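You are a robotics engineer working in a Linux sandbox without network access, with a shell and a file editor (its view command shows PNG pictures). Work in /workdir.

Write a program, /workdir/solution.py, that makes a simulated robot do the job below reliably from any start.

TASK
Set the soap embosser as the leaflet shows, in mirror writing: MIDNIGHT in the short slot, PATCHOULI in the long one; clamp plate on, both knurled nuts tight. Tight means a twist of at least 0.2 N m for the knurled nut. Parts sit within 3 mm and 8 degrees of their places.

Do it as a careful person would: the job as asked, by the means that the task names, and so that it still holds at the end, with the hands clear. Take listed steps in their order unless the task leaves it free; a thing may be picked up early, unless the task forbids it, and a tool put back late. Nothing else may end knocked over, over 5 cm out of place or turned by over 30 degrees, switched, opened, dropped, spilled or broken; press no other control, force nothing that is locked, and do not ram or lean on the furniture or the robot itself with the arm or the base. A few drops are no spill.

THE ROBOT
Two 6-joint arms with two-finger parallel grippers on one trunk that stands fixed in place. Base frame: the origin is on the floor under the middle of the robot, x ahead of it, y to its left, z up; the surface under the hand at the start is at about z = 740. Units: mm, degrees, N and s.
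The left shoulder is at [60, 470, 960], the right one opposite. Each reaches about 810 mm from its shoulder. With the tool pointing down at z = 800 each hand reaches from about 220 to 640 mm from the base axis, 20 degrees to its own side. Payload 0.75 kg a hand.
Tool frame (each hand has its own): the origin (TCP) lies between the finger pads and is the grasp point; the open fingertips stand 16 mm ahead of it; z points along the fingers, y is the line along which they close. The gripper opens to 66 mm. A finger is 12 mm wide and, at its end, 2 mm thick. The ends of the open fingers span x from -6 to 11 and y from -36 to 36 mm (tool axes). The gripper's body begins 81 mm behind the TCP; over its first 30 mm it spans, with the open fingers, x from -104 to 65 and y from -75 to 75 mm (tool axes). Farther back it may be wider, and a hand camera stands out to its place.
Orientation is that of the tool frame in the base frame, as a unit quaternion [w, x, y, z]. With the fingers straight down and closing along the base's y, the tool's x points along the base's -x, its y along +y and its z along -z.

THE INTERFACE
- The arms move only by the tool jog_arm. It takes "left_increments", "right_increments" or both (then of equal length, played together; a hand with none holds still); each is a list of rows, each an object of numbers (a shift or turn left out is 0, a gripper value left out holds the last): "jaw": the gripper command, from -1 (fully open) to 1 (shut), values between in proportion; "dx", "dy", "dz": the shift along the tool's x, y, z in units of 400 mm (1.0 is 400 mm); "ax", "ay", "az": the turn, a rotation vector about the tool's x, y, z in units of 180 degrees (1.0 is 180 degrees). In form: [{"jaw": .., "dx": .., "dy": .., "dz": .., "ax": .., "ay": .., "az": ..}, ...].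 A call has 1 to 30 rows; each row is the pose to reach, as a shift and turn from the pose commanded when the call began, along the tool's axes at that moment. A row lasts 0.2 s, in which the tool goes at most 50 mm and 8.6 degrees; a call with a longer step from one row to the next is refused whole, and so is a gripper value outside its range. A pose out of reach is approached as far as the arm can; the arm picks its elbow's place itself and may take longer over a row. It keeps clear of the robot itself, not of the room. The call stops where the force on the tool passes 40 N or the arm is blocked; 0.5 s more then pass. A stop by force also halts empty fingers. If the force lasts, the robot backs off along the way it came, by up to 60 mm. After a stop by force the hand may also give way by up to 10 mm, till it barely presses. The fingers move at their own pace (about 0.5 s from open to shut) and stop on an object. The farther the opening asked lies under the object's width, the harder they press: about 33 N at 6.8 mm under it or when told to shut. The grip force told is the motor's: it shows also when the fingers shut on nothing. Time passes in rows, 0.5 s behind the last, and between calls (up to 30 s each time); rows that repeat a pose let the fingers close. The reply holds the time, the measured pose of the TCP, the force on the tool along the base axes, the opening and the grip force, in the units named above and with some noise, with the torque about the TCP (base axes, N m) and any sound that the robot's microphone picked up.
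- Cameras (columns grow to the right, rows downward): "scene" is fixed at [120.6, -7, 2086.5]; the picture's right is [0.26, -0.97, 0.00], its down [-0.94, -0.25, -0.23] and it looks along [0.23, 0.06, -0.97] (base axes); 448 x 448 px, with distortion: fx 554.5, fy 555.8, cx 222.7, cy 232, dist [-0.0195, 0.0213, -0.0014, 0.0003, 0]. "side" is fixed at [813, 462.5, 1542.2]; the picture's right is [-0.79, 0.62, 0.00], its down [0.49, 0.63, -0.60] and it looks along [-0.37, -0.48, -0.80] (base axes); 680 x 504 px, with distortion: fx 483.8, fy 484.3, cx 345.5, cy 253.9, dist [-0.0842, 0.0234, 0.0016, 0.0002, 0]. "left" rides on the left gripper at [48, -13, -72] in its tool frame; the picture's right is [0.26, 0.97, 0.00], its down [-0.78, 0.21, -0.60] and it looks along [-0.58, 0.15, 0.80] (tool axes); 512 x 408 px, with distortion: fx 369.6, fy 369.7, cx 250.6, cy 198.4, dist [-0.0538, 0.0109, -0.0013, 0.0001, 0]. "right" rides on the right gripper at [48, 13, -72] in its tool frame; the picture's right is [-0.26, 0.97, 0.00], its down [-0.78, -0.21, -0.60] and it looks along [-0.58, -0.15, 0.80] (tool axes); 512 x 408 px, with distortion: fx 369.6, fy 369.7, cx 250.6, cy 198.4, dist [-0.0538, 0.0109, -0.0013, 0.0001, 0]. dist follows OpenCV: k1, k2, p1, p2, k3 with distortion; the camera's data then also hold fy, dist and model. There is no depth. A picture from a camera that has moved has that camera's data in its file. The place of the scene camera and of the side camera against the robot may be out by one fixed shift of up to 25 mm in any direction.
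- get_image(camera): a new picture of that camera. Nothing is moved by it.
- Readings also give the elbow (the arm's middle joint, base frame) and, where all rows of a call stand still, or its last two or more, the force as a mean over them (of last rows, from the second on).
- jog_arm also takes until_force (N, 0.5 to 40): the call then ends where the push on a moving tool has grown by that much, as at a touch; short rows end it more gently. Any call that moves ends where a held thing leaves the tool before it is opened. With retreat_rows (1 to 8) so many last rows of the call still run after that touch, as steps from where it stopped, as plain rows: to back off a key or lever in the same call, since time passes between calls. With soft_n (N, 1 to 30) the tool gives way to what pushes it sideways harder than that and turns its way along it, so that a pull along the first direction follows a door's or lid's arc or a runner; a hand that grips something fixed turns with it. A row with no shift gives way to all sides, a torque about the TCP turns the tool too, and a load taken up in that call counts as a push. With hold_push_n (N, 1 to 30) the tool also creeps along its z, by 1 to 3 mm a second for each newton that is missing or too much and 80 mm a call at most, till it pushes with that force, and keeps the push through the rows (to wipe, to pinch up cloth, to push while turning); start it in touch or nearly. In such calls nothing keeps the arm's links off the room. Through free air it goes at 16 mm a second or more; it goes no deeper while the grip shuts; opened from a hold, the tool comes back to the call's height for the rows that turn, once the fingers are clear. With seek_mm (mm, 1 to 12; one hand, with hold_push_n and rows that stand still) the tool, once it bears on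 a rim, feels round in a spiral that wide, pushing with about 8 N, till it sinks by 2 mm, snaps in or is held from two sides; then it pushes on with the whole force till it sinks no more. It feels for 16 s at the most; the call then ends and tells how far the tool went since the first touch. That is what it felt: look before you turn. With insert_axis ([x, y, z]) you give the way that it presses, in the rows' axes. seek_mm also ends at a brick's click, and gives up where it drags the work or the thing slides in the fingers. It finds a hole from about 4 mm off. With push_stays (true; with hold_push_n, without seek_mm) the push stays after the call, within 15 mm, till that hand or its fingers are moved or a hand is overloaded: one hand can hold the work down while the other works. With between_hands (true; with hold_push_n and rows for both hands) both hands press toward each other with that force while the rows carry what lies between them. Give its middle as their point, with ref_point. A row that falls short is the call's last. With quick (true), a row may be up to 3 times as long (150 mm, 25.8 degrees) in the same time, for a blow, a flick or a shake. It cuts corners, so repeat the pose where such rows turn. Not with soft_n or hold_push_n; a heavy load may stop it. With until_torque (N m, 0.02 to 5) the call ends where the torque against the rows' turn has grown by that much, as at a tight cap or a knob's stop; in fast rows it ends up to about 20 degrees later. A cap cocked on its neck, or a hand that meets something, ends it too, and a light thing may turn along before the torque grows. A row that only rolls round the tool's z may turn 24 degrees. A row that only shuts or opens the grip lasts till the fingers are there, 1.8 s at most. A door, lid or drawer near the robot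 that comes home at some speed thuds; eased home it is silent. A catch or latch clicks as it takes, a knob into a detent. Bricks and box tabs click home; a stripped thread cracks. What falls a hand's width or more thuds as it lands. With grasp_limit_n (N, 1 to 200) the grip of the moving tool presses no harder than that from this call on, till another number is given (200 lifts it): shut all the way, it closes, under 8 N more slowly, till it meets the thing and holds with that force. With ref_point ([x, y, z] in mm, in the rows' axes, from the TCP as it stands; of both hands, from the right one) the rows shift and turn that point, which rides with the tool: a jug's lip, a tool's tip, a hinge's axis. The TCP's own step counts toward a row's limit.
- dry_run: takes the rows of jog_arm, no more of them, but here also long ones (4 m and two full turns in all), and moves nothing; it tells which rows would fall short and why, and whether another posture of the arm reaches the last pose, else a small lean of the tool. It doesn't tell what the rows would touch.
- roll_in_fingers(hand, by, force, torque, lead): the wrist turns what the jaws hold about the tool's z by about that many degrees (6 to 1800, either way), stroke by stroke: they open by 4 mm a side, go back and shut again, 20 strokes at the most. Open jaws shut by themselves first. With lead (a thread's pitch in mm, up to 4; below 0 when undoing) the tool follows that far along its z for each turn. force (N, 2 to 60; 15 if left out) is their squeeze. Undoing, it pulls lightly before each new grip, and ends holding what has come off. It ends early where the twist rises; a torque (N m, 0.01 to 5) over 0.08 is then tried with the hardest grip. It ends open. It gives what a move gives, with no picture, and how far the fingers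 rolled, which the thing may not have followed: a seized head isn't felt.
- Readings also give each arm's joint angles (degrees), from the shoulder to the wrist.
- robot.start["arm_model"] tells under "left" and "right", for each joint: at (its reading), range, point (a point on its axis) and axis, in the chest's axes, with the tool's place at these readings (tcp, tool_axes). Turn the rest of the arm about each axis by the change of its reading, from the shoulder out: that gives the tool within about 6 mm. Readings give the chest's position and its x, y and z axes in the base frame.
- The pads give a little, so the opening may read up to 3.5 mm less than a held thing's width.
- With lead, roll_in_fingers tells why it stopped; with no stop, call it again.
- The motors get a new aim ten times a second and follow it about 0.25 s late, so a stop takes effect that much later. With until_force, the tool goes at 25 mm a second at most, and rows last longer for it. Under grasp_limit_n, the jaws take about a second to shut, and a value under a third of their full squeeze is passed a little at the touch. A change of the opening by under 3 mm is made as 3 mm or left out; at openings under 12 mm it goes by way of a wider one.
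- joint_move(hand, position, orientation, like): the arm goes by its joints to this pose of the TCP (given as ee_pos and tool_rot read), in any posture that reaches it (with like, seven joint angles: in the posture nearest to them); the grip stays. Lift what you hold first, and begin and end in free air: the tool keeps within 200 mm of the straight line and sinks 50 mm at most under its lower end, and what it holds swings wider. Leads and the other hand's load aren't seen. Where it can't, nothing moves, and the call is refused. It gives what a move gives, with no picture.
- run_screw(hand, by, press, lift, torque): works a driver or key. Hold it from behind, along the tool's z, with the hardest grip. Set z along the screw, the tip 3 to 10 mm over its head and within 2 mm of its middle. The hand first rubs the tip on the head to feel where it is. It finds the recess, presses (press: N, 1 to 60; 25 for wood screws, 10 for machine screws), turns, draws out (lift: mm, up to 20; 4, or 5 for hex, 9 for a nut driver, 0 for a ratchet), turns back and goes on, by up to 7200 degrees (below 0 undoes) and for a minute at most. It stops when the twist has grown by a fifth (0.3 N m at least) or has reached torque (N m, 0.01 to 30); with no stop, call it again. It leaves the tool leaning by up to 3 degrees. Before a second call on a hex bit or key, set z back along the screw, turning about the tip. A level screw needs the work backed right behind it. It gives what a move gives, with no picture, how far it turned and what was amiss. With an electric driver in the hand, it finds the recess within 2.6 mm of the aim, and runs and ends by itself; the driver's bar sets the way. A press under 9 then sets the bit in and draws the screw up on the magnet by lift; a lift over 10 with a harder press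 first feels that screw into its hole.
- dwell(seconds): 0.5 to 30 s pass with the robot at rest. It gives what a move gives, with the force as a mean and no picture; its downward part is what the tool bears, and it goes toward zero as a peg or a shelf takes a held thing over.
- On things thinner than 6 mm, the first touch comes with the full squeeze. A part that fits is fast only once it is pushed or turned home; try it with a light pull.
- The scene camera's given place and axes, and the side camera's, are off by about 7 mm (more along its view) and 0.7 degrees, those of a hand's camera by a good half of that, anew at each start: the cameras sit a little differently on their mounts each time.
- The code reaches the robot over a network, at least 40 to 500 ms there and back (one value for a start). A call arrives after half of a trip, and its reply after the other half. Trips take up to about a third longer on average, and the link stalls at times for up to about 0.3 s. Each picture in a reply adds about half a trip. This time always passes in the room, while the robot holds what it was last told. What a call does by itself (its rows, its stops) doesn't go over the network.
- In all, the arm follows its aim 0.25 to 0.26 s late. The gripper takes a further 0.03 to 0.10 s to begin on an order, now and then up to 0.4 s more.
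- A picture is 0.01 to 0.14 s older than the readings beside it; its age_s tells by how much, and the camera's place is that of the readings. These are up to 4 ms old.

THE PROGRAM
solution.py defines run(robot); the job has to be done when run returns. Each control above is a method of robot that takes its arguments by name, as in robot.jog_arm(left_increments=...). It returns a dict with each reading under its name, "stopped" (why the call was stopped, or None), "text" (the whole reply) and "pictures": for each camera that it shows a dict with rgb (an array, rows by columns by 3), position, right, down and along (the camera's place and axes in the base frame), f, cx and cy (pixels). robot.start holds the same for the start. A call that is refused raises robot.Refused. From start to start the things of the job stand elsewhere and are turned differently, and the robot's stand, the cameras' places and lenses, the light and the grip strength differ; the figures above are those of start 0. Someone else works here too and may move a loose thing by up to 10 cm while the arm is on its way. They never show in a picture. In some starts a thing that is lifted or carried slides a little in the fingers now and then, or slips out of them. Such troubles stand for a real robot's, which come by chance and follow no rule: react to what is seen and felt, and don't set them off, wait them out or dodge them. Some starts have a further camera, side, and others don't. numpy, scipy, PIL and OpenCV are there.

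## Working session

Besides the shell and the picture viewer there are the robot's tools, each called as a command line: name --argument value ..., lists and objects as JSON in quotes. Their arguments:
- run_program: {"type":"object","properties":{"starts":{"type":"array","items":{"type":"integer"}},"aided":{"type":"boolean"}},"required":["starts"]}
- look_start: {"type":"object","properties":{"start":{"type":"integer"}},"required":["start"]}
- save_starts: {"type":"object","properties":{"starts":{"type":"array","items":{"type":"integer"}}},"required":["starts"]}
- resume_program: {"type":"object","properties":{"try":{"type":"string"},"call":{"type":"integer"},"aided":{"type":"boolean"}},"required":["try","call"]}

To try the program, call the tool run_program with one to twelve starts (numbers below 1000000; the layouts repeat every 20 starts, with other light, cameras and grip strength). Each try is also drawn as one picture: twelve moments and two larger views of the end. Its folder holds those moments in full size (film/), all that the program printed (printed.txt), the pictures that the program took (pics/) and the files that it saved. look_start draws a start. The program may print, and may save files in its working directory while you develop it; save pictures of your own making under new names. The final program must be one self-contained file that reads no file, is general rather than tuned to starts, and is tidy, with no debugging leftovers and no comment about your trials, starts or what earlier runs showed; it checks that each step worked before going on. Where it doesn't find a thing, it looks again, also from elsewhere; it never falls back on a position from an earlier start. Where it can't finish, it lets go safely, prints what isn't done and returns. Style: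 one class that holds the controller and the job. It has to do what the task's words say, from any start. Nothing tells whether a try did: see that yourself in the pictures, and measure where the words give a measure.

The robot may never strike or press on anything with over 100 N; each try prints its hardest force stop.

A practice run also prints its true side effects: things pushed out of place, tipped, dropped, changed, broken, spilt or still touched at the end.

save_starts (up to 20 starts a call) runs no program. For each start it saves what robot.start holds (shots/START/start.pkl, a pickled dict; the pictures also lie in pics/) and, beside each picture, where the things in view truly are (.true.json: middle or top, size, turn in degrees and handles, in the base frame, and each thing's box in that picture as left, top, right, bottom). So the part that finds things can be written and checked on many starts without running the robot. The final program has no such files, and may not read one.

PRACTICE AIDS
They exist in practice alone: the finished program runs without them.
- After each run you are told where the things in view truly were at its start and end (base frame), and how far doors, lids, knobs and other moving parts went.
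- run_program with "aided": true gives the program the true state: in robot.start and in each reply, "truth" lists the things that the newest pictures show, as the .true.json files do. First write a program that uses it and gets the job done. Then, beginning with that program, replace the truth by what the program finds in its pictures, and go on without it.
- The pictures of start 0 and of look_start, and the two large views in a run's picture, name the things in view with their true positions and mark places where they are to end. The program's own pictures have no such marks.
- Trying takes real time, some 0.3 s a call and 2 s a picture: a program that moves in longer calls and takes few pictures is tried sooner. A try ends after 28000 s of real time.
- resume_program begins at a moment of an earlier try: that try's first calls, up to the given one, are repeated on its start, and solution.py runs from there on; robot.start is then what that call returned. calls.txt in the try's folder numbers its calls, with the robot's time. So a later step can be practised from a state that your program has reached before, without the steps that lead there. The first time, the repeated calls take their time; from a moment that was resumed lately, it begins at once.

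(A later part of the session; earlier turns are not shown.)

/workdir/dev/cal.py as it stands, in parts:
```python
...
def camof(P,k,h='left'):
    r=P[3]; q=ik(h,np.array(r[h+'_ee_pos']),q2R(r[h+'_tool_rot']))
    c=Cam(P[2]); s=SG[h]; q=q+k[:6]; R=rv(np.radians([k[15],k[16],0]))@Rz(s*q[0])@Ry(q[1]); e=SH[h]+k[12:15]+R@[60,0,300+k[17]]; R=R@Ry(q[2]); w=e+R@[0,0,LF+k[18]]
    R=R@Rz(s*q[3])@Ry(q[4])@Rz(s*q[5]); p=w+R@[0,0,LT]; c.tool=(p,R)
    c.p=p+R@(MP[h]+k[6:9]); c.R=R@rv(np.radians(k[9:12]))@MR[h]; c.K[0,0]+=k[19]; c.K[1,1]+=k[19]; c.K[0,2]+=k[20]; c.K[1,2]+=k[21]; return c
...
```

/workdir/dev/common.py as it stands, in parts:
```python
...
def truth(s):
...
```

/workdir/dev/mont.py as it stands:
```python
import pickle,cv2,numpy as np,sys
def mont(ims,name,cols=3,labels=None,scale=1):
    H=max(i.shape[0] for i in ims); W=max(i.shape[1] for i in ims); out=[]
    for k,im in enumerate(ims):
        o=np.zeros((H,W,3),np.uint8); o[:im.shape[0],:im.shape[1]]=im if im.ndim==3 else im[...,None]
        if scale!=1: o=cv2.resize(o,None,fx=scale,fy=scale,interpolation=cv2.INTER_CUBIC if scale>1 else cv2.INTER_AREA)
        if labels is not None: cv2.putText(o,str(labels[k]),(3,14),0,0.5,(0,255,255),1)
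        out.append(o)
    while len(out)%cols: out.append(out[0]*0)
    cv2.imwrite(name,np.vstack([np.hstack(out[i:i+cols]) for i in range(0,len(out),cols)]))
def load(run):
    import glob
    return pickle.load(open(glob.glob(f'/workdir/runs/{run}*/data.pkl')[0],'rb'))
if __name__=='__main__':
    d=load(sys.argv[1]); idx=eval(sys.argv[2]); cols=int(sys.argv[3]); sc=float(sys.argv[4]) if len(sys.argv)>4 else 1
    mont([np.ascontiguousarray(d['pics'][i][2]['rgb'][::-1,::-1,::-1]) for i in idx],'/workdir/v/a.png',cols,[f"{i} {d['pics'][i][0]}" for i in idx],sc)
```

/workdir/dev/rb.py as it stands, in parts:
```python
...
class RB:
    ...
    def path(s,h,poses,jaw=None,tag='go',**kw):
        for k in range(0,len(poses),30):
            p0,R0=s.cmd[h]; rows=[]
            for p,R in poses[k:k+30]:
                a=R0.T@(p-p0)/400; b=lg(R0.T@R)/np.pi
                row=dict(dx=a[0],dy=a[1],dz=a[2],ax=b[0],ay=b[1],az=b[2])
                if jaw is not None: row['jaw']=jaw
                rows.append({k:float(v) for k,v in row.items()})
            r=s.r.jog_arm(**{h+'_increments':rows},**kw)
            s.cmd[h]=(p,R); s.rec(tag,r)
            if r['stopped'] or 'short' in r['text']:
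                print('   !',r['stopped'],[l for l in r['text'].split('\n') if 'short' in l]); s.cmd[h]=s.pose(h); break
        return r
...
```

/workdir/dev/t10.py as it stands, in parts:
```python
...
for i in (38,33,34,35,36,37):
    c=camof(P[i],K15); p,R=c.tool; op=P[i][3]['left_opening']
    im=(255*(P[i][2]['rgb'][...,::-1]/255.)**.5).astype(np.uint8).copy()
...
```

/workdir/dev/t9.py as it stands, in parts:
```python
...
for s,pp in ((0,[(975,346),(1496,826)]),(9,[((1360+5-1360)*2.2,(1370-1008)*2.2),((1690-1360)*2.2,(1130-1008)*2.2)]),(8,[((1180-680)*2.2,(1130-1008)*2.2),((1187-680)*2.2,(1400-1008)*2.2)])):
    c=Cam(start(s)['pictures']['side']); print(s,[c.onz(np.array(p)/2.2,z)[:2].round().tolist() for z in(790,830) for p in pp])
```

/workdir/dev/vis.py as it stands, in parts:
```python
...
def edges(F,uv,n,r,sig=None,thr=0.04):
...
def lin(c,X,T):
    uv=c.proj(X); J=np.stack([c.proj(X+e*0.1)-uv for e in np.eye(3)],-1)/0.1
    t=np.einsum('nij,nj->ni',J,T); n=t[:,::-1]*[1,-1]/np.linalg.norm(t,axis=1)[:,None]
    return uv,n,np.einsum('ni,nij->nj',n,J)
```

```bash
cd /workdir; df -h /workdir /tmp | cat; du -sh runs/*; ls runs/004_start15/pics | head -8; ls runs/004_start15/pics | wc -l; cat runs/004_start15/pics/$(ls runs/004_start15/pics | grep json | sed -n 12p); echo; head -12 runs/004_start15/calls.txt | cut -c1-220; python3 - <<'E'
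import sys,glob; sys.path.insert(0,'dev')
from mont import *; from geo import *
np.set_printoptions(precision=2,suppress=True,linewidth=220)
d=load('004_start15'); L=d['log']
fs=sorted(glob.glob('runs/004_start15/pics/*left.png')); print(len(fs),len(d['pics']),fs[:3])
for k in (0,1):
    im=cv2.imread(fs[k])[...,::-1]; print(np.abs(im.astype(int)-d['pics'][0][2]['rgb']).max())
pc=None
for i,(tag,r,c) in list(enumerate(L))[86:176]:
    q=q6(r['left_joint angles']); qc=ik('left',*c['left'])
    if pc is not None and i%1==0 and (i<101 or 116<i<131 or i>146): print(i,tag,'dcmd',(qc-pc).sum().round(1),'q',q,'e',q-qc)
    pc=qc
E
```

```text
Filesystem      Size  Used Avail Use% Mounted on
/dev/vda        252G  1.7G   80G   3% /
/dev/vda        252G  1.7G   80G   3% /
20M	runs/002_start0
39M	runs/003_start15
75M	runs/004_start15
78M	runs/004_start22
000_left.json
000_left.png
000_right.json
000_right.png
000_scene.json
000_scene.png
000_side.json
000_side.png
172
{"position": [357.7, 124.1, 1026.7], "right": [-0.9998, 0.0057, -0.0192], "down": [0.0062, 0.9996, -0.0277], "along": [0.019, -0.0278, -0.9994], "f": 369.6, "cx": 250.6, "cy": 198.4, "fy": 369.7, "dist": [-0.0538, 0.0109, -0.0013, 0.0001, 0], "model": "radial", "age_s": 0.028}
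1 2.0 s jog_arm
2 5.2 s jog_arm
3 5.3 s get_image
4 7.2 s jog_arm
5 7.3 s get_image
6 9.6 s jog_arm
7 9.7 s get_image
8 15.9 s jog_arm
9 16.0 s get_image
10 19.5 s jog_arm
11 19.6 s get_image
12 22.9 s jog_arm
83 82 ['runs/004_start15/pics/000_left.png', 'runs/004_start15/pics/004_left.png', 'runs/004_start15/pics/006_left.png']
236
0
87 step0 dcmd 1.0 q [ 51.1  31.1  78.   -3.4  90.4 -10.4] e [-0.09  0.15 -0.36  0.28  0.03 -0.21]
88 step0 dcmd 0.3 q [ 51.3  31.1  78.   -3.5  90.4 -10.3] e [-0.19  0.15 -0.36  0.18  0.03 -0.11]
89 step0 dcmd 0.3 q [ 51.5  31.1  78.   -3.5  90.4 -10.3] e [-0.29  0.15 -0.36  0.18  0.03 -0.11]
90 step0 dcmd -0.3 q [ 51.6  31.1  78.   -3.5  90.4 -10.3] e [ 0.11  0.15 -0.36  0.18  0.03 -0.11]
91 step0 dcmd -0.3 q [ 51.6  31.1  78.   -3.5  90.4 -10.3] e [ 0.41  0.15 -0.36  0.18  0.03 -0.11]
92 step0 dcmd -0.3 q [ 51.4  31.1  78.   -3.6  90.4 -10.3] e [ 0.51  0.15 -0.36  0.08  0.03 -0.11]
93 step0 dcmd -0.3 q [ 51.   31.2  78.   -3.6  90.5 -10.3] e [ 0.41  0.25 -0.36  0.08  0.13 -0.11]
94 step0 dcmd -0.3 q [ 50.8  31.2  78.   -3.6  90.5 -10.2] e [ 0.51  0.25 -0.36  0.08  0.13 -0.01]
95 step0 dcmd -0.3 q [ 50.3  31.2  78.   -3.6  90.1 -10.2] e [ 0.31  0.25 -0.36  0.08 -0.27 -0.01]
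96 step0 dcmd -0.3 q [ 50.   31.2  78.   -3.5  90.5 -10.2] e [ 0.31  0.25 -0.36  0.18  0.13 -0.01]
97 step0 dcmd -0.5 q [ 49.4  31.2  78.1  -3.5  90.2 -10.4] e [ 0.21  0.25 -0.26  0.18 -0.17 -0.21]
98 step0 dcmd -0.5 q [ 49.1  31.2  78.1  -3.5  90.2 -10.4] e [ 0.41  0.25 -0.26  0.18 -0.17 -0.21]
99 step0 dcmd -0.5 q [ 48.6  31.2  78.1  -3.5  90.2 -10.4] e [ 0.41  0.25 -0.26  0.18 -0.17 -0.21]
100 step0 dcmd 1.0 q [ 48.9  31.2  78.2  -3.5  90.2 -10.3] e [-0.29  0.25 -0.16  0.18 -0.17 -0.11]
117 step2 dcmd 1.0 q [ 49.   31.3  79.4  -3.5  90.7 -10.3] e [-0.19  0.35 -0.96  0.18  0.33 -0.11]
118 step2 dcmd 0.3 q [ 49.   31.3  80.   -3.4  90.5 -10.3] e [-0.19  0.35 -0.66  0.28  0.13 -0.11]
119 step2 dcmd 0.3 q [ 49.   31.3  80.3  -3.4  90.5 -10.3] e [-0.19  0.35 -0.66  0.28  0.13 -0.11]
120 step2 dcmd -0.3 q [ 49.   31.3  80.3  -3.3  90.7 -10.3] e [-0.19  0.35 -0.36  0.38  0.33 -0.11]
121 step2 dcmd -0.3 q [ 49.   31.3  80.3  -3.3  90.5 -10.3] e [-0.19  0.35 -0.06  0.38  0.13 -0.11]
122 step2 dcmd -0.3 q [ 49.   31.3  80.2  -3.3  90.5 -10.3] e [-0.19  0.35  0.14  0.38  0.13 -0.11]
123 step2 dcmd -0.3 q [ 49.   31.3  79.8  -3.3  90.7 -10.3] e [-0.19  0.35  0.04  0.38  0.33 -0.11]
124 step2 dcmd -0.3 q [ 49.   31.3  79.8  -3.4  90.4 -10.3] e [-0.19  0.35  0.34  0.28  0.03 -0.11]
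125 step2 dcmd -0.3 q [ 49.   31.3  79.3  -3.4  90.7 -10.3] e [-0.19  0.35  0.14  0.28  0.33 -0.11]
126 step2 dcmd -0.3 q [ 49.   31.3  79.1  -3.4  90.5 -10.3] e [-0.19  0.35  0.24  0.28  0.13 -0.11]
127 step2 dcmd -0.5 q [ 49.   31.3  78.8  -3.4  90.6 -10.3] e [-0.19  0.35  0.44  0.28  0.23 -0.11]
128 step2 dcmd -0.5 q [ 49.   31.3  77.8  -3.4  90.9 -10.3] e [-0.19  0.35 -0.06  0.28  0.53 -0.11]
129 step2 dcmd -0.5 q [ 49.   31.3  77.2  -3.5  90.9 -10.3] e [-0.19  0.35 -0.16  0.18  0.53 -0.11]
130 step2 dcmd 1.0 q [ 49.   31.3  77.6  -3.5  90.6 -10.3] e [-0.19  0.35 -0.76  0.18  0.23 -0.11]
147 step4 dcmd 1.0 q [ 49.   31.2  78.2  -3.5  92.3 -10.5] e [-0.19  0.25 -0.16  0.18 -0.07 -0.31]
148 step4 dcmd 0.3 q [ 49.   31.2  78.2  -3.5  92.5 -10.5] e [-0.19  0.25 -0.16  0.18 -0.17 -0.31]
149 step4 dcmd 0.3 q [ 49.   31.2  78.2  -3.5  92.6 -10.5] e [-0.19  0.25 -0.16  0.18 -0.37 -0.31]
150 step4 dcmd -0.3 q [ 49.   31.2  78.2  -3.5  92.7 -10.5] e [-0.19  0.25 -0.16  0.18  0.03 -0.31]
151 step4 dcmd -0.3 q [ 49.   31.2  78.2  -3.5  92.3 -10.5] e [-0.19  0.25 -0.16  0.18 -0.07 -0.31]
152 step4 dcmd -0.3 q [ 49.   31.2  78.2  -3.5  92.3 -10.5] e [-0.19  0.25 -0.16  0.18  0.23 -0.31]
153 step4 dcmd -0.3 q [ 49.   31.2  78.2  -3.5  92.1 -10.5] e [-0.19  0.25 -0.16  0.18  0.33 -0.31]
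154 step4 dcmd -0.3 q [ 49.   31.2  78.2  -3.5  91.8 -10.5] e [-0.19  0.25 -0.16  0.18  0.33 -0.31]
155 step4 dcmd -0.3 q [ 49.   31.2  78.2  -3.5  91.4 -10.5] e [-0.19  0.25 -0.16  0.18  0.23 -0.31]
156 step4 dcmd -0.3 q [ 49.   31.2  78.2  -3.5  91.1 -10.5] e [-0.19  0.25 -0.16  0.18  0.23 -0.31]
157 step4 dcmd -0.5 q [ 49.   31.2  78.2  -3.5  90.6 -10.5] e [-0.19  0.25 -0.16  0.18  0.23 -0.31]
158 step4 dcmd -0.5 q [ 49.   31.2  78.2  -3.5  90.  -10.5] e [-0.19  0.25 -0.16  0.18  0.13 -0.31]
159 step4 dcmd -0.5 q [ 49.   31.2  78.2  -3.5  89.5 -10.5] e [-0.19  0.25 -0.16  0.18  0.13 -0.31]
160 step4 dcmd 1.0 q [ 49.   31.2  78.2  -3.5  89.9 -10.5] e [-0.19  0.25 -0.16  0.18 -0.47 -0.31]
161 step5 dcmd 1.0 q [49.  31.2 78.2 -3.5 90.3 -9.6] e [-0.19  0.25 -0.16  0.18 -0.07 -0.41]
162 step5 dcmd 1.0 q [49.  31.2 78.3 -3.5 90.3 -8.7] e [-0.19  0.25 -0.06  0.18 -0.07 -0.51]
163 step5 dcmd 0.3 q [49.1 31.2 78.3 -3.5 90.3 -8.7] e [-0.09  0.25 -0.06  0.18 -0.07 -0.81]
164 step5 dcmd 0.3 q [49.1 31.2 78.3 -3.5 90.5 -8.2] e [-0.09  0.25 -0.06  0.18  0.13 -0.61]
165 step5 dcmd -0.3 q [49.1 31.2 78.3 -3.4 90.3 -8. ] e [-0.09  0.25 -0.06  0.28 -0.07 -0.11]
166 step5 dcmd -0.3 q [49.1 31.2 78.3 -3.3 90.3 -8.2] e [-0.09  0.25 -0.06  0.38 -0.07 -0.01]
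167 step5 dcmd -0.3 q [49.1 31.2 78.3 -3.3 90.3 -8.2] e [-0.09  0.25 -0.06  0.38 -0.07  0.29]
168 step5 dcmd -0.3 q [49.1 31.2 78.3 -3.3 90.3 -8.6] e [-0.09  0.25 -0.06  0.38 -0.07  0.19]
169 step5 dcmd -0.3 q [49.1 31.2 78.3 -3.4 90.5 -9.1] e [-0.09  0.25 -0.06  0.28  0.13 -0.01]
170 step5 dcmd -0.3 q [49.1 31.2 78.3 -3.4 90.5 -9.2] e [-0.09  0.25 -0.06  0.28  0.13  0.19]
171 step5 dcmd -0.3 q [49.1 31.2 78.3 -3.4 90.5 -9.5] e [-0.09  0.25 -0.06  0.28  0.13  0.19]
172 step5 dcmd -0.5 q [ 49.1  31.2  78.3  -3.4  90.5 -10.4] e [-0.09  0.25 -0.06  0.28  0.13 -0.21]
173 step5 dcmd -0.5 q [ 49.1  31.2  78.3  -3.4  90.5 -10.4] e [-0.09  0.25 -0.06  0.28  0.13  0.29]
174 step5 dcmd -0.5 q [ 49.1  31.2  78.3  -3.4  90.5 -11.1] e [-0.09  0.25 -0.06  0.28  0.13  0.09]
175 step5 dcmd 1.0 q [ 49.1  31.2  78.3  -3.5  90.4 -10.8] e [-0.09  0.25 -0.06  0.18  0.03 -0.61]
```

```bash
mkdir -p /workdir/dev/parts; cd /workdir/dev; cat > emb.py <<'E'
"""Sets the soap embosser: two words in mirror writing, the clamp plate and two knurled nuts."""
from types import SimpleNamespace as Record

import cv2
import numpy as np
from scipy import ndimage
from scipy.optimize import least_squares, linear_sum_assignment
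from scipy.spatial import ConvexHull
from scipy.spatial.transform import Rotation

TABLE_Z, BOARD_Z = 740.0, 748.0
SIDES = {"left": 1, "right": -1}
FULL_OPENING = 66.1


# Poses are 4 x 4 matrices; lengths are in mm and angles in degrees.

def shift(x=0.0, y=0.0, z=0.0):
    return np.array([[1, 0, 0, x], [0, 1, 0, y], [0, 0, 1, z], [0, 0, 0, 1.0]])


def turn_y(angle):
    c, s = np.cos(np.radians(angle)), np.sin(np.radians(angle))
    return np.array([[c, 0, s, 0], [0, 1, 0, 0], [-s, 0, c, 0], [0, 0, 0, 1.0]])


def turn_z(angle):
    c, s = np.cos(np.radians(angle)), np.sin(np.radians(angle))
    return np.array([[c, -s, 0, 0], [s, c, 0, 0], [0, 0, 1, 0], [0, 0, 0, 1.0]])


def twist(vector):
    """The pose made of a shift and a rotation vector."""
    pose = shift(*vector[:3])
    pose[:3, :3] = cv2.Rodrigues(np.radians(np.asarray(vector[3:], float)))[0]
    return pose


def untwist(pose):
    return np.r_[pose[:3, 3], Rotation.from_matrix(pose[:3, :3]).as_rotvec(degrees=True)]


def invert(pose):
    result = np.eye(4)
    result[:3, :3] = pose[:3, :3].T
    result[:3, 3] = -pose[:3, 3] @ pose[:3, :3]
    return result


def place(pose, points):
    return np.asarray(points) @ pose[:3, :3].T + pose[:3, 3]


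def heading(vector):
    return np.degrees(np.arctan2(vector[1], vector[0]))


def pointing(yaw, tilt):
    """A tool that points down, leaning about its closing line; a tilt above 0 lowers the camera."""
    return turn_z(yaw) @ turn_y(180 - tilt)


# The arm, seen from its shoulder: waist, shoulder, elbow, forearm roll, wrist pitch, tool roll.

ELBOW, FOREARM, HAND_LENGTH = (60.0, 0.0, 300.0), 300.0, 199.8
JOINT_LOW = np.array([-170, -100, 24, -170, 8, -170])
JOINT_HIGH = np.array([170, 66, 172, 170, 122, 170])


def forward(side, q):
    return (turn_z(-side * q[0]) @ turn_y(q[1]) @ shift(*ELBOW) @ turn_y(q[2]) @ shift(z=FOREARM)
            @ turn_z(-side * q[3]) @ turn_y(q[4]) @ turn_z(-side * q[5]) @ shift(z=HAND_LENGTH))


def inverse(side, pose):
    """Joint angles for a tool pose; the elbow is stretched where the pose is out of reach."""
    wrist = pose[:3, 3] - HAND_LENGTH * pose[:3, 2]
    upper, crank = np.hypot(ELBOW[0], ELBOW[2]), np.arctan2(ELBOW[0], ELBOW[2])
    bend = np.arccos(np.clip((wrist @ wrist - upper ** 2 - FOREARM ** 2) / (2 * upper * FOREARM), -1, 1))
    lean = np.arctan2(np.hypot(*wrist[:2]), wrist[2])
    lean -= np.arctan2(FOREARM * np.sin(bend), upper + FOREARM * np.cos(bend))
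    rest = (turn_z(heading(wrist)) @ turn_y(np.degrees(lean + bend))).T @ pose
    return np.array([-side * heading(wrist), np.degrees(lean - crank), np.degrees(bend + crank),
                     -side * heading(rest[:, 2]), np.degrees(np.arccos(np.clip(rest[2, 2], -1, 1))),
                     -side * heading([-rest[2, 0], rest[2, 1]])])


def allowed(q):
    return bool(np.all(q > JOINT_LOW) and np.all(q < JOINT_HIGH))


# Shapes: the edges that a camera can find and the convex solids that hide things or are in the way.

def rectangle(half_x, half_y, z, x=0.0):
    return np.array([[x - half_x, -half_y, z], [x + half_x, -half_y, z],
                     [x + half_x, half_y, z], [x - half_x, half_y, z]], float)


def circle(radius, z, y=0.0, corners=12):
    angles = np.arange(corners) * 2 * np.pi / corners
    return np.c_[radius * np.cos(angles), y + radius * np.sin(angles), np.full(corners, z)]


def outline(*rings):
    return [edge for ring in rings for edge in zip(ring, np.roll(ring, -1, 0))]


def make_shape(edges, bodies, spacing, **more):
    points, tangents = [], []
    for a, b in edges:
        length = np.linalg.norm(b - a)
        count = max(1, round(length / spacing))
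        points += [a + (b - a) * (i + 0.75) / (count + 0.5) for i in range(count)]
        tangents += [(b - a) / length] * count
    bodies = [np.vstack(rings) for rings in bodies]
    solids = [np.unique(ConvexHull(body).equations.round(6), axis=0) for body in bodies]
    corners = np.vstack(bodies)
    return Record(points=np.array(points), tangents=np.array(tangents), solids=solids, bodies=bodies,
                  corners=corners, radius=np.linalg.norm(corners, axis=1).max(), **more)


SLOT_X, STUD_Y, FRAME_HEIGHT, SLOT_DEPTH, STUD_HEIGHT = 16.0, 101.0, 14.0, 6.0, 13.5
SLOT_HALF = {1: 57.3, -1: 64.3}
BLOCK_WIDTH, FOOT_WIDTH, FOOT_HEIGHT, BLOCK_HEIGHT = 14.0, 18.8, 6.0, 26.5
PLATE_WIDTH, PLATE_THICKNESS, NUT_RADIUS, NUT_HEIGHT = 60.0, 4.0, 12.3, 12.0


def board_shape():
    top, bottom = rectangle(120, 280, 0), rectangle(120, 280, TABLE_Z - BOARD_Z)
    return make_shape(outline(top, bottom), [(top, bottom)], 12, face=top, holes=[])


def frame_shape():
    top, bottom = rectangle(32, 118, 0), rectangle(32, 118, -FRAME_HEIGHT)
    slots = [rectangle(10.8, half, 0, row * SLOT_X) for row, half in SLOT_HALF.items()]
    studs = [(circle(3, 0, y, 6), circle(3, STUD_HEIGHT, y, 6)) for y in (-STUD_Y, STUD_Y)]
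    return make_shape(outline(top, *slots), [(top, bottom)] + studs, 5, face=top, holes=[])


def plate_shape():
    top, bottom = rectangle(PLATE_WIDTH / 2, 116, 0), rectangle(PLATE_WIDTH / 2, 116, -PLATE_THICKNESS)
    windows = [rectangle(7.65, half - 0.25, 0, row * SLOT_X) for row, half in SLOT_HALF.items()]
    bores = [circle(3.7, 0, y, 8) for y in (-STUD_Y, STUD_Y)]
    return make_shape(outline(top, *windows, *bores), [(top, bottom)], 5, face=top, holes=windows)


BOARD, FRAME, PLATE = board_shape(), frame_shape(), plate_shape()

FINGER = [(16, -1, 7, 2), (0, -6, 11, 4), (-20, -8, 18, 12), (-40, -12, 26, 22), (-58, -14, 30, 30)]


def finger_corners(opening, sign):
    return np.array([[x, sign * (opening / 2 + y), z] for z, low, high, thickness in FINGER
                     for x in (low, high) for y in (0, thickness)], float)


# Pictures.

def make_view(picture):
    image = picture["rgb"].astype(np.float32)
    logs = np.log(cv2.GaussianBlur(image, (0, 0), 1.0) + 8)
    camera = shift(*picture["position"])
    axes = np.array([picture["right"], picture["down"], picture["along"]], float).T
    camera[:3, :3] = Rotation.from_matrix(axes).as_matrix()
    return Record(image=image, camera=camera, free=np.ones(image.shape[:2], np.float32),
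                  red=logs[..., 0] - logs[..., 1], yellow=logs[..., 1] - logs[..., 2],
                  focal=np.array([picture["f"], picture.get("fy", picture["f"])]),
                  centre=np.array([picture["cx"], picture["cy"]]) - 0.5,
                  distortion=picture.get("dist", np.zeros(5)))


def project(view, points):
    """Pixels of points; those behind or far beside the camera land outside the picture."""
    local = (points - view.camera[:3, 3]) @ view.camera[:3, :3]
    depth = np.maximum(local[..., 2], 1e-3)
    x, y = np.clip(local[..., 0] / depth, -2, 2), np.clip(local[..., 1] / depth, -2, 2)
    k1, k2, p1, p2, _ = view.distortion
    r2 = x * x + y * y
    scale = 1 + r2 * (k1 + r2 * k2)
    bent = np.stack([x * scale + 2 * p1 * x * y + p2 * (r2 + 2 * x * x),
                     y * scale + 2 * p2 * x * y + p1 * (r2 + 2 * y * y)], -1)
    return bent * view.focal + view.centre


def sample(image, pixels):
    """Image values at pixels of any shape, 0 outside the picture."""
    grid = pixels.reshape(len(pixels), -1, 2).astype(np.float32)
    return cv2.remap(image, grid, None, cv2.INTER_LINEAR).reshape(pixels.shape[:-1] + image.shape[2:])


def hidden(points, eye, thing_pose, shape):
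    """Which points the shape's solids hide from the eye."""
    back = invert(thing_pose)
    points = place(back, points)
    rays = place(back, eye) - points
    rays /= np.linalg.norm(rays, axis=-1, keepdims=True)
    result = np.zeros(points.shape[:-1], bool)
    for planes in shape.solids:
        rate = rays @ planes[:, :3].T
        reach = -(points @ planes[:, :3].T + planes[:, 3] + 0.05) / np.where(rate == 0, 1e-9, rate)
        leave = np.where(rate >= 0, reach, np.inf).min(-1)
        result |= leave - np.where(rate < 0, reach, 0).max(-1).clip(0) > 0.25
    return result


def edge_pixels(view, points, tangents):
    """Pixels of edge points, the edges' normals there, and how a shift of a point moves its edge."""
    pixels = project(view, points)
    slopes = np.stack([project(view, points + step) - pixels for step in 0.1 * np.eye(3)], -1) / 0.1
    along = np.einsum("nij,nj->ni", slopes, tangents)
    normals = along[:, ::-1] * [1, -1] / (np.linalg.norm(along, axis=1, keepdims=True) + 1e-9)
    return pixels, normals, np.einsum("ni,nij->nj", normals, slopes)


def find_edges(view, pixels, normals, radius):
    """How far along its normal each edge lies in the picture, and whether one was found."""
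    steps = np.arange(-radius - 1.5, radius + 1.51, 0.5)
    across = np.array([-1.2, 0, 1.2])[:, None] * (normals[:, ::-1] * [1, -1])[:, None, None]
    lines = pixels[:, None, None] + steps[:, None, None] * normals[:, None, None] + across
    profile = sample(view.image, lines).mean(2)
    slope = np.linalg.norm(profile[:, 4:] - profile[:, :-4], axis=-1)
    contrast = slope / (np.linalg.norm(profile[:, 4:] + profile[:, :-4], axis=-1) / 2 + 25)
    peaks = (slope[:, 1:-1] >= slope[:, :-2]) & (slope[:, 1:-1] > slope[:, 2:])
    score = peaks * contrast[:, 1:-1].clip(0, 0.4) * np.exp(-(steps[3:-3] / radius) ** 2)
    rows, best = np.arange(len(pixels)), score.argmax(1) + 1
    before, peak, after = slope[rows, best - 1], slope[rows, best], slope[rows, best + 1]
    offsets = steps[best + 2] + 0.25 * (before - after) / np.minimum(before - 2 * peak + after, -1e-6)
    return offsets.clip(-radius, radius), (score.max(1) > 0) & (contrast[rows, best] > 0.04)


def visible(view, points, things):
    seen = sample(view.free, project(view, points)) > 0.99
    for thing in things:
        if seen.any():
            seen[seen] = ~hidden(points[seen], view.camera[:3, 3], thing.pose, thing.shape)
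    return seen


def match_edges(view, shape, pose, radius, seen):
    """Pairs the shape's visible edge points with edges of the picture."""
    points = shape.points[seen]
    pixels, normals, slopes = edge_pixels(view, place(pose, points), shape.tangents[seen] @ pose[:3, :3].T)
    offsets, found = find_edges(view, pixels, normals, radius)
    slopes = slopes @ pose[:3, :3]
    jacobian = np.c_[slopes, np.radians(np.cross(points, slopes))]
    return Record(points=points[found], pixels=(pixels + normals * offsets[:, None])[found],
                  normals=normals[found], offsets=offsets[found], jacobian=jacobian[found])


def fit(shape, guess, views, doubt, radii, others=()):
    """Refines a pose on the shape's edges. Doubt is the guess's spread along and about the shape's axes."""
    prior = np.diag(1 / np.square(doubt))
    result = Record(shape=shape, pose=guess, score=0.0, count=0, spread=np.asarray(doubt, float))
    for radius in radii:
        points = place(result.pose, shape.points)
        masks = [visible(view, points, [result, *others]) for view in views]
        result.count = sum(mask.sum() for mask in masks)
        if result.count < 8:
            result.score = 0.0
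            break
        matches = [match_edges(view, shape, result.pose, radius, mask)
                   for view, mask in zip(views, masks) if mask.any()]
        jacobian = np.vstack([match.jacobian for match in matches])
        offsets = np.concatenate([match.offsets for match in matches])
        moved, step = untwist(invert(guess) @ result.pose), np.zeros(6)
        for scale in np.maximum(radius / np.arange(2, 7), 0.5):
            weights = (0.5 / scale / (1 + ((offsets - jacobian @ step) / scale) ** 2)) ** 2
            information = jacobian.T @ (jacobian * weights[:, None]) + prior
            step = np.linalg.solve(information, jacobian.T @ (weights * offsets) - prior @ moved)
        result.pose = result.pose @ twist(step)
        result.score = np.exp(-(offsets - jacobian @ step) ** 2).sum() / result.count
        result.spread = np.sqrt(np.diag(np.linalg.inv(information)))
    return result


def colour_of(view, shape):
    """From -1 to 1, how much each pixel looks like the face of the board, the plate or the frame."""
    wood, teal = np.clip((view.red - 0.15) / 0.06, -1, 1), np.clip((-view.red - 0.13) / 0.06, -1, 1)
    return view.free * (wood if shape is BOARD else teal if shape is PLATE else -np.maximum(wood, teal))


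def search_face(view, shape, guess, span, turns):
    """The pose near a guess where the shape's face and its rim best match the picture's colours."""
    cell, rim = 2.0, 12
    half = np.ceil((shape.face[2, :2] + rim) / cell).astype(int)
    x, y = np.meshgrid(*[np.arange(-n, n + 1) * cell for n in half], indexing="ij")
    face, *holes = [(x > r[0, 0]) & (x < r[2, 0]) & (abs(y) < r[2, 1]) for r in [shape.face, *shape.holes]]
    template = np.where(face & ~np.any(holes, 0), 1, -1).astype(np.float32)
    extra = int(span / cell)
    x, y = np.meshgrid(*[np.arange(-n, n + 1) * cell for n in half + extra], indexing="ij")
    colour, best = colour_of(view, shape), (-np.inf, guess)
    for angle in turns:
        pose = guess @ turn_z(angle)
        flat = sample(colour, project(view, place(pose, np.dstack([x, y, 0 * x]))))
        _, score, _, (j, i) = cv2.minMaxLoc(cv2.matchTemplate(flat, template, cv2.TM_CCORR))
        if score > best[0]:
            best = (score, pose @ shift((i - extra) * cell, (j - extra) * cell))
    return best[1], best[0] / template.size


class Trouble(Exception):
    """A step did not work out."""


class Embosser:
    """The robot's controller and the job."""

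    # Joint offsets, the shoulder's shift and lean, the camera's shift and turn on its mount.
    CALIBRATION_DOUBT = np.array([1.5, 1, 1, 3, 3, 3, 6, 6, 5, 0.5, 0.5, 2.5, 2.5, 2.5, 0.4, 0.4, 0.4])
    # How far the joints stay behind their aim after moving down (first row) or up (second row).
    LAG = np.array([[0.25, 0.85, 0.22, 0.3, 0.15, 0.2], [-0.22, -0.2, -0.47, 0.05, -0.1, -0.4]])

    def __init__(self, robot):
        self.robot = robot
        self.readings = dict(robot.start)
        self.arms = {name: self.make_arm(name) for name in SIDES}
        self.board = self.frame = self.plate = None

    def make_arm(self, name):
        start = self.robot.start
        shoulder = shift(*np.round(start["chest position"]) + start["arm_model"][name]["point"][1])
        mount = invert(self.reported(name)) @ make_view(start["pictures"][name]).camera
        return Record(name=name, side=SIDES[name], shoulder=shoulder, mount=mount, calibration=np.zeros(17),
                      command=None, lag=self.LAG.copy(), opening=FULL_OPENING, held=None)

    # Where the hands truly are.

    def reported(self, name):
        w, x, y, z = self.readings[name + "_tool_rot"]
        pose = shift(*self.readings[name + "_ee_pos"])
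        pose[:3, :3] = Rotation.from_quat([x, y, z, w]).as_matrix()
        return pose

    def joints(self, arm):
        return inverse(arm.side, invert(arm.shoulder) @ self.reported(arm.name))

    def base(self, arm):
        return arm.shoulder @ twist(np.r_[arm.calibration[6:11], 0])

    def tool(self, arm, q=None):
        q = self.joints(arm) if q is None else q
        return self.base(arm) @ forward(arm.side, q + arm.calibration[:6])

    def mount(self, arm):
        return arm.mount @ twist(arm.calibration[11:])

    def solve(self, arm, pose):
        return inverse(arm.side, invert(self.base(arm)) @ pose) - arm.calibration[:6]

    # Moving.

    def call(self, control, **arguments):
        reply = getattr(self.robot, control)(**arguments)
        self.readings.update(reply)
        return reply

    def resync(self, arm):
        """Makes the commanded pose known again by commanding the present one outright."""
        arm.command = self.joints(arm) - arm.lag.mean(0)
        pose = arm.shoulder @ forward(arm.side, arm.command)
        x, y, z, w = Rotation.from_matrix(pose[:3, :3]).as_quat().tolist()
        self.call("joint_move", hand=arm.name, position=pose[:3, 3].tolist(), orientation=[w, x, y, z],
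                  like=self.readings[arm.name + "_joint angles"])

    def play(self, arm, commands, opening=None, **options):
        """Sends joint commands as rows; tells whether they ran to their end."""
        arm.opening = arm.opening if opening is None else float(np.clip(opening, 0, FULL_OPENING))
        for first in range(0, len(commands), 30):
            back, rows = invert(forward(arm.side, arm.command)), []
            for q in commands[first:first + 30]:
                step = untwist(back @ forward(arm.side, q)) / [400, 400, 400, 180, 180, 180]
                rows.append(dict(zip(("dx", "dy", "dz", "ax", "ay", "az"), step.tolist()),
                                 jaw=1 - 2 * arm.opening / FULL_OPENING))
            reply = self.call("jog_arm", **{arm.name + "_increments": rows}, **options)
            arm.command = q
            if reply["stopped"] or "short" in reply["text"]:
                self.resync(arm)
                return False
        return True

    def drive(self, arm, waypoints, pace=44.0, rest=1, **options):
        """Moves through joint waypoints, aiming each joint ahead by its lag."""
        commands, q = [arm.command], self.joints(arm)
        ways = np.zeros(6, int)
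        for goal in waypoints:
            moving = abs(goal - q) > 0.04
            ways = np.where(moving, np.sign(goal - q), ways)
            aim = np.where(moving, goal - np.where(ways > 0, arm.lag[1], arm.lag[0]), commands[-1])
            commands += self.rows_between(arm, commands[-1], aim, pace)
            q = np.where(moving, goal, q)
        return self.play(arm, commands[1:] + commands[-1:] * rest, **options)

    @staticmethod
    def rows_between(arm, start, goal, pace):
        count = 1
        while True:
            rows = np.linspace(start, goal, count + 1)
            poses = [forward(arm.side, q) for q in rows]
            steps = np.array([untwist(invert(a) @ b) for a, b in zip(poses, poses[1:])])
            load = max(np.linalg.norm(steps[:, :3], axis=1).max() / pace,
                       np.linalg.norm(steps[:, 3:], axis=1).max() / 8.2)
            if load <= 1:
                return list(rows[1:])
            count = int(count * load) + 1

    def travel(self, arm, pose):
        goal, start = self.solve(arm, pose), self.joints(arm)
        heights = np.linspace(self.tool(arm)[2, 3], pose[2, 3], 7)
        waypoints = []
        for q, height in list(zip(np.linspace(start, goal, 7), heights))[1:-1]:
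            between = self.tool(arm, q)
            raised = self.solve(arm, shift(z=height - between[2, 3]) @ between)
            if height > between[2, 3] + 10 and allowed(raised):
                waypoints.append(raised)
        self.drive(arm, waypoints + [goal])

    def park(self, arm):
        self.travel(arm, arm.shoulder @ shift(250, -20 * arm.side, 40) @ pointing(0, 0))

    # Looking.

    def look(self, arm):
        view = make_view(self.call("get_image", camera=arm.name)["pictures"][arm.name])
        view.arm = arm
        view.joints = inverse(arm.side, invert(arm.shoulder) @ view.camera @ invert(arm.mount))
        view.camera = self.mount(arm)
        covered = np.zeros(view.free.shape, np.uint8)
        for sign in (-1, 1):
            corners = finger_corners(self.readings[arm.name + "_opening"], sign).reshape(-1, 4, 3)
            for a, b in zip(corners, corners[1:]):
                pixels = project(view, np.linspace(a, b, 3).reshape(-1, 3)).astype(np.int32)
                cv2.fillConvexPoly(covered, cv2.convexHull(pixels), 1)
        covered = cv2.dilate(covered, np.ones((9, 9), np.uint8))
        covered[:4] = covered[-4:] = covered[:, :4] = covered[:, -4:] = 1
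        view.free = 1 - covered.astype(np.float32)
        view.camera = self.tool(arm, view.joints) @ self.mount(arm)
        return view

    def high_viewpoint(self, arm, target, swing, tilt):
        """A pose well above everything that sees the target, as near to the wished angles as reach allows."""
        outward, options = heading(target - arm.shoulder[:3, 3]), []
        for yaw in range(-120, 121, 15):
            for lean in range(-35, 26, 5):
                pose = pointing(outward + yaw, lean)
                camera = pose @ self.mount(arm)
                distance = max(250, (target[2] + camera[2, 3] - 910) / camera[2, 2])
                pose[:3, 3] = target - camera[:3, 3] - distance * camera[:3, 2]
                if allowed(self.solve(arm, pose)) and 230 < pose[0, 3] < self.board.pose[0, 3] + 110:
                    options.append((abs(yaw - swing * arm.side) + 3 * abs(lean - tilt), pose))
        return min(options, key=lambda option: option[0])[1] if options else None

    def find_layout(self):
        """Rough poses of board, frame and plate from the camera overhead."""
        view = make_view(self.call("get_image", camera="scene")["pictures"]["scene"])
        board, score = search_face(view, BOARD, shift(450, 0, BOARD_Z), 320, range(-90, 90, 2))
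        print("board", score)
        things = [Record(shape=BOARD, pose=board)]
        for shape, height in ((FRAME, FRAME_HEIGHT), (PLATE, 16)):
            pose, score = search_face(view, shape, board @ shift(z=height), 110, range(-30, 31, 2))
            print("thing", score)
            things.append(Record(shape=shape, pose=pose))
        self.board, self.frame, self.plate = things

    def register(self, view):
        """Finds frame and plate in a view whose camera is not well known yet."""
        view.matches = []
        for thing in (self.frame, self.plate):
            found = fit(thing.shape, thing.pose, [view], [3, 3, 3, 1, 1, 1], (5, 3, 2, 2))
            if found.score < 0.7:
                rough, _ = search_face(view, thing.shape, thing.pose, 50, range(-10, 11, 2))
                found = fit(thing.shape, rough, [view], [6, 6, 10, 3, 3, 2], (10, 8, 6, 4, 3, 2, 2))
            print("register", view.arm.name, round(found.score, 2), found.count,
                  untwist(invert(thing.pose) @ found.pose).round(1))
            if found.score > 0.6 and found.count > 70:
                seen = visible(view, place(found.pose, thing.shape.points), [found])
                view.matches.append((thing, match_edges(view, thing.shape, found.pose, 2, seen)))

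    def adjust(self, views):
        """Fits both arms' calibration and the poses of board, frame and plate to the matched edges."""
        arms, things = list(self.arms.values()), [self.board, self.frame, self.plate]
        guesses = [thing.pose for thing in things]
        doubt = np.r_[np.tile(self.CALIBRATION_DOUBT, 2), np.tile([30, 30, 3], 3)]

        def errors(x):
            for arm, values in zip(arms, x[:34].reshape(2, -1)):
                arm.calibration = values
            for thing, guess, (dx, dy, yaw) in zip(things, guesses, x[34:].reshape(3, -1)):
                thing.pose = guess @ shift(dx, dy) @ turn_z(yaw)
            parts = [x / doubt]
            for view in views:
                view.camera = self.tool(view.arm, view.joints) @ self.mount(view.arm)
                for thing, match in view.matches:
                    miss = ((project(view, place(thing.pose, match.points)) - match.pixels) * match.normals).sum(1)
                    parts.append(0.5 * miss / (1 + miss * miss) ** 0.25)
            return np.concatenate(parts)

        start = np.r_[arms[0].calibration, arms[1].calibration, np.zeros(9)]
        errors(least_squares(errors, start, x_scale=doubt, ftol=1e-3, max_nfev=15).x)

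    def calibrate(self):
        """Looks the board over with both hands and learns from that how the arms truly stand."""
        views = []
        middle = (self.frame.pose[:3, 3] + self.plate.pose[:3, 3]) / 2
        for arm in self.arms.values():
            for swing, tilt in ((0, -15), (60, -20), (105, -5), (30, 10), (-45, -25), (-75, 0)):
                pose = self.high_viewpoint(arm, middle, swing, tilt)
                self.travel(arm, pose)
                views.append(self.look(arm))
                self.register(views[-1])
                self.adjust(views)
            for x, y, swing in ((-110, 50, -60), (-110, 160, -10), (-110, 250, 45), (0, 240, -60), (0, 240, 75),
                                (110, 250, 45), (110, 170, -30), (120, 60, 45)):
                pose = self.high_viewpoint(arm, place(self.board.pose, [x, y * arm.side, 0]), swing, -25)
                self.travel(arm, pose)
                views.append(self.look(arm))
                views[-1].matches = []
            self.park(arm)
        things = [self.board, self.frame, self.plate]
        for radius in (6, 3, 2):
            for view in views:
                masks = [visible(view, place(thing.pose, thing.shape.points), things) for thing in things]
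                view.matches = [(thing, match_edges(view, thing.shape, thing.pose, radius, seen))
                                for thing, seen in zip(things, masks) if seen.any()]
            self.adjust(views)
        self.views = views

    def start(self):
        for arm in self.arms.values():
            self.resync(arm)
            self.park(arm)
        self.find_layout()
        self.calibrate()
E
cat > devtools.py <<'E'
import pickle, time, traceback, json, glob, os, sys
import numpy as np, cv2
np.set_printoptions(precision=2,suppress=True,linewidth=200)
def strip(r):
    r=dict(r)
    if 'pictures' in r: r['pictures']={c:{k:v for k,v in p.items() if k!='rgb'} for c,p in r['pictures'].items()}
    return r
class Recorder:
    def __init__(s,robot):
        s.robot=robot; s.start=robot.start; s.Refused=robot.Refused; s.log=[]; s.job=None
    def __getattr__(s,name):
        if name.startswith('__'): raise AttributeError(name)
        def f(**kw):
            t=time.time(); r=getattr(s.robot,name)(**kw)
            why=[fr.name for fr in traceback.extract_stack()[-8:-2]]
            s.log.append(dict(name=name,kw=kw,reply=strip(r),real=time.time()-t,why=why)); return r
        return f
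    def save(s,**more): pickle.dump(dict(start=strip(s.start),log=s.log,**more),open('log.pkl','wb'))
def rundir(run):
    return sorted(glob.glob(f'/workdir/runs/{run}'))[0]
class Replay:
    "gives back the recorded replies in order"
    class Refused(Exception): pass
    def __init__(s,run):
        s.dir=rundir(run); s.data=pickle.load(open(s.dir+'/log.pkl','rb')); s.log=s.data['log']; s.i=0
        s.start=s.data['start']
        for c,p in s.start['pictures'].items(): p['rgb']=s.pic(0,c)
    def pic(s,n,c): return np.ascontiguousarray(cv2.imread(f'{s.dir}/pics/{n:03d}_{c}.png')[...,::-1])
    def reply(s,i):
        r=dict(s.log[i]['reply'])
        if r.get('pictures'): r['pictures']={c:{**p,'rgb':s.pic(i+2,c)} for c,p in r['pictures'].items()}
        return r
    def __getattr__(s,name):
        if name.startswith('__'): raise AttributeError(name)
        def f(**kw):
            if s.i>=len(s.log): raise EOFError
            assert s.log[s.i]['name']==name,(s.i,s.log[s.i]['name'],name)
            s.i+=1; return s.reply(s.i-1)
        return f
E
cd /workdir; cat > t.py <<'E'
import sys; sys.path.insert(0,'dev')
import emb,time; from emb import *; from common import *; import geo
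np.set_printoptions(precision=2,suppress=True,linewidth=200)
class R: pass
for s in range(20):
    r=R(); r.start=start(s); r.get_image=lambda camera: r.start
    j=Embosser(r); t=time.time(); j.find_layout()
    pl=[t for t in truth(s) if 'plate' in t['name']][0]['centre']
    print(s,[untwist(t.pose)[[0,1,5]]-[pl[0]+o,pl[1],0] for t,o in ((j.board,62),(j.frame,110),(j.plate,0))],round(time.time()-t,1))
a=j.arms['left']; print(a.shoulder,a.mount,j.joints(a),r.start['left_joint angles'],j.tool(a)-j.reported('left'))
E
python3 t.py | grep -v "^thing\|^board"
```

```text
0 [array([  95.95, -371.48,   28.  ]), array([  25.95, -304.28,   10.  ]), array([  54.66, -463.93,   -2.  ])] 2.1
1 [array([ 292.9 , -447.54,   86.  ]), array([ 176.18, -309.55,   72.  ]), array([ 348.43, -310.49,   56.  ])] 2.0
2 [array([  63.22, -314.49,   26.  ]), array([ -50.07, -388.12,   -4.  ]), array([  23.22, -424.49,    0.  ])] 1.9
3 [array([-426.49,   56.18,   24.  ]), array([-336.43,   79.48,   54.  ]), array([-210.84,   31.84,   36.  ])] 2.0
4 [array([  53.58, -321.13,   30.  ]), array([ -62.42, -385.13,    0.  ]), array([  15.58, -421.13,    0.  ])] 1.9
5 [array([  -6.  , -234.32,   -2.  ]), array([ -60.4, -345.6,    6. ]), array([   3.51, -171.83,    4.  ])] 1.9
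6 [array([ 318.35, -467.42,   82.  ]), array([ 275.54, -357.47,  112.  ]), array([ 386.95, -335.53,   52.  ])] 1.8
7 [array([  62.6 , -318.33,   26.  ]), array([ -24.07, -351.58,   52.  ]), array([ 179.07, -401.35,   24.  ])] 1.8
8 [array([10., -6.,  0.]), array([14.11, -8.18,  2.  ]), array([12.,  0.,  0.])] 1.9
9 [array([-24.,  10.,   0.]), array([-24.,  10.,   0.]), array([-24.,  12.,   0.])] 1.9
10 [array([-4.,  6.,  0.]), array([ 1.69, -3.88, -2.  ]), array([-6.,  2.,  0.])] 1.8
11 [array([ 0., 10.,  0.]), array([-0.1 , 13.67,  2.  ]), array([ 0., 12.,  0.])] 1.8
12 [array([  82.89, -314.91,   20.  ]), array([ -57.11, -396.91,    0.  ]), array([  34.89, -424.91,    0.  ])] 1.8
13 [array([ 138.13, -399.83,   60.  ]), array([ -19.87, -289.83,   90.  ]), array([ 112.65, -503.98,   86.  ])] 1.9
14 [array([ 193.34, -433.89,   64.  ]), array([  69.92, -297.83,   74.  ]), array([ 145.34, -513.89,   90.  ])] 1.9
15 [array([12.,  8.,  0.]), array([15.83, 13.81,  2.  ]), array([10.,  6.,  0.])] 1.9
16 [array([  39.48, -568.26,  -40.  ]), array([ -47.05, -419.  ,  -30.  ]), array([ 105.09, -437.39,  -36.  ])] 1.8
17 [array([ 268.35, -467.42,   82.  ]), array([ 239.17, -365.37,   52.  ]), array([ 409.11, -389.36,   52.  ])] 1.9
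18 [array([  64.46, -319.74,   26.  ]), array([ -57.54, -378.36,    2.  ]), array([  22.37, -433.44,    2.  ])] 2.0
19 [array([  79.65, -333.05,   40.  ]), array([ -69.27, -374.7 ,   14.  ]), array([ 268.62, -294.12,   70.  ])] 1.9
[[  1.   0.   0.  60.]
 [  0.   1.   0. 470.]
 [  0.   0.   1. 960.]
 [  0.   0.   0.   1.]] [[  0.26  -0.78  -0.58  48.31]
 [  0.97   0.21   0.15 -12.14]
 [  0.    -0.6    0.8  -71.94]
 [  0.     0.     0.     1.  ]] [43.14 17.65 80.28 -0.04 83.36 42.92] [43.1, 17.7, 0.0, 80.2, 0.0, 83.4, 42.9] [[ 0.  0. -0.  0.]
 [ 0. -0.  0.  0.]
 [ 0.  0.  0.  0.]
 [ 0.  0.  0.  0.]]
```

```bash
cd /workdir; cat > t.py <<'E'
import sys; sys.path.insert(0,'dev')
import emb,time; from emb import *; from common import *; from mont import *
ims=[]
for s in (0,1,3,5,6,13):
    p=start(s)['pictures']['scene']; v=make_view(p); ims.append(np.ascontiguousarray(p['rgb'][...,::-1]))
    ims.append((np.dstack([colour_of(v,PLATE),colour_of(v,PLATE),colour_of(v,BOARD)])*127+127).astype(np.uint8))
mont(ims,'v/a.png',4)
E
python3 t.py
```

```text
(no output)
```

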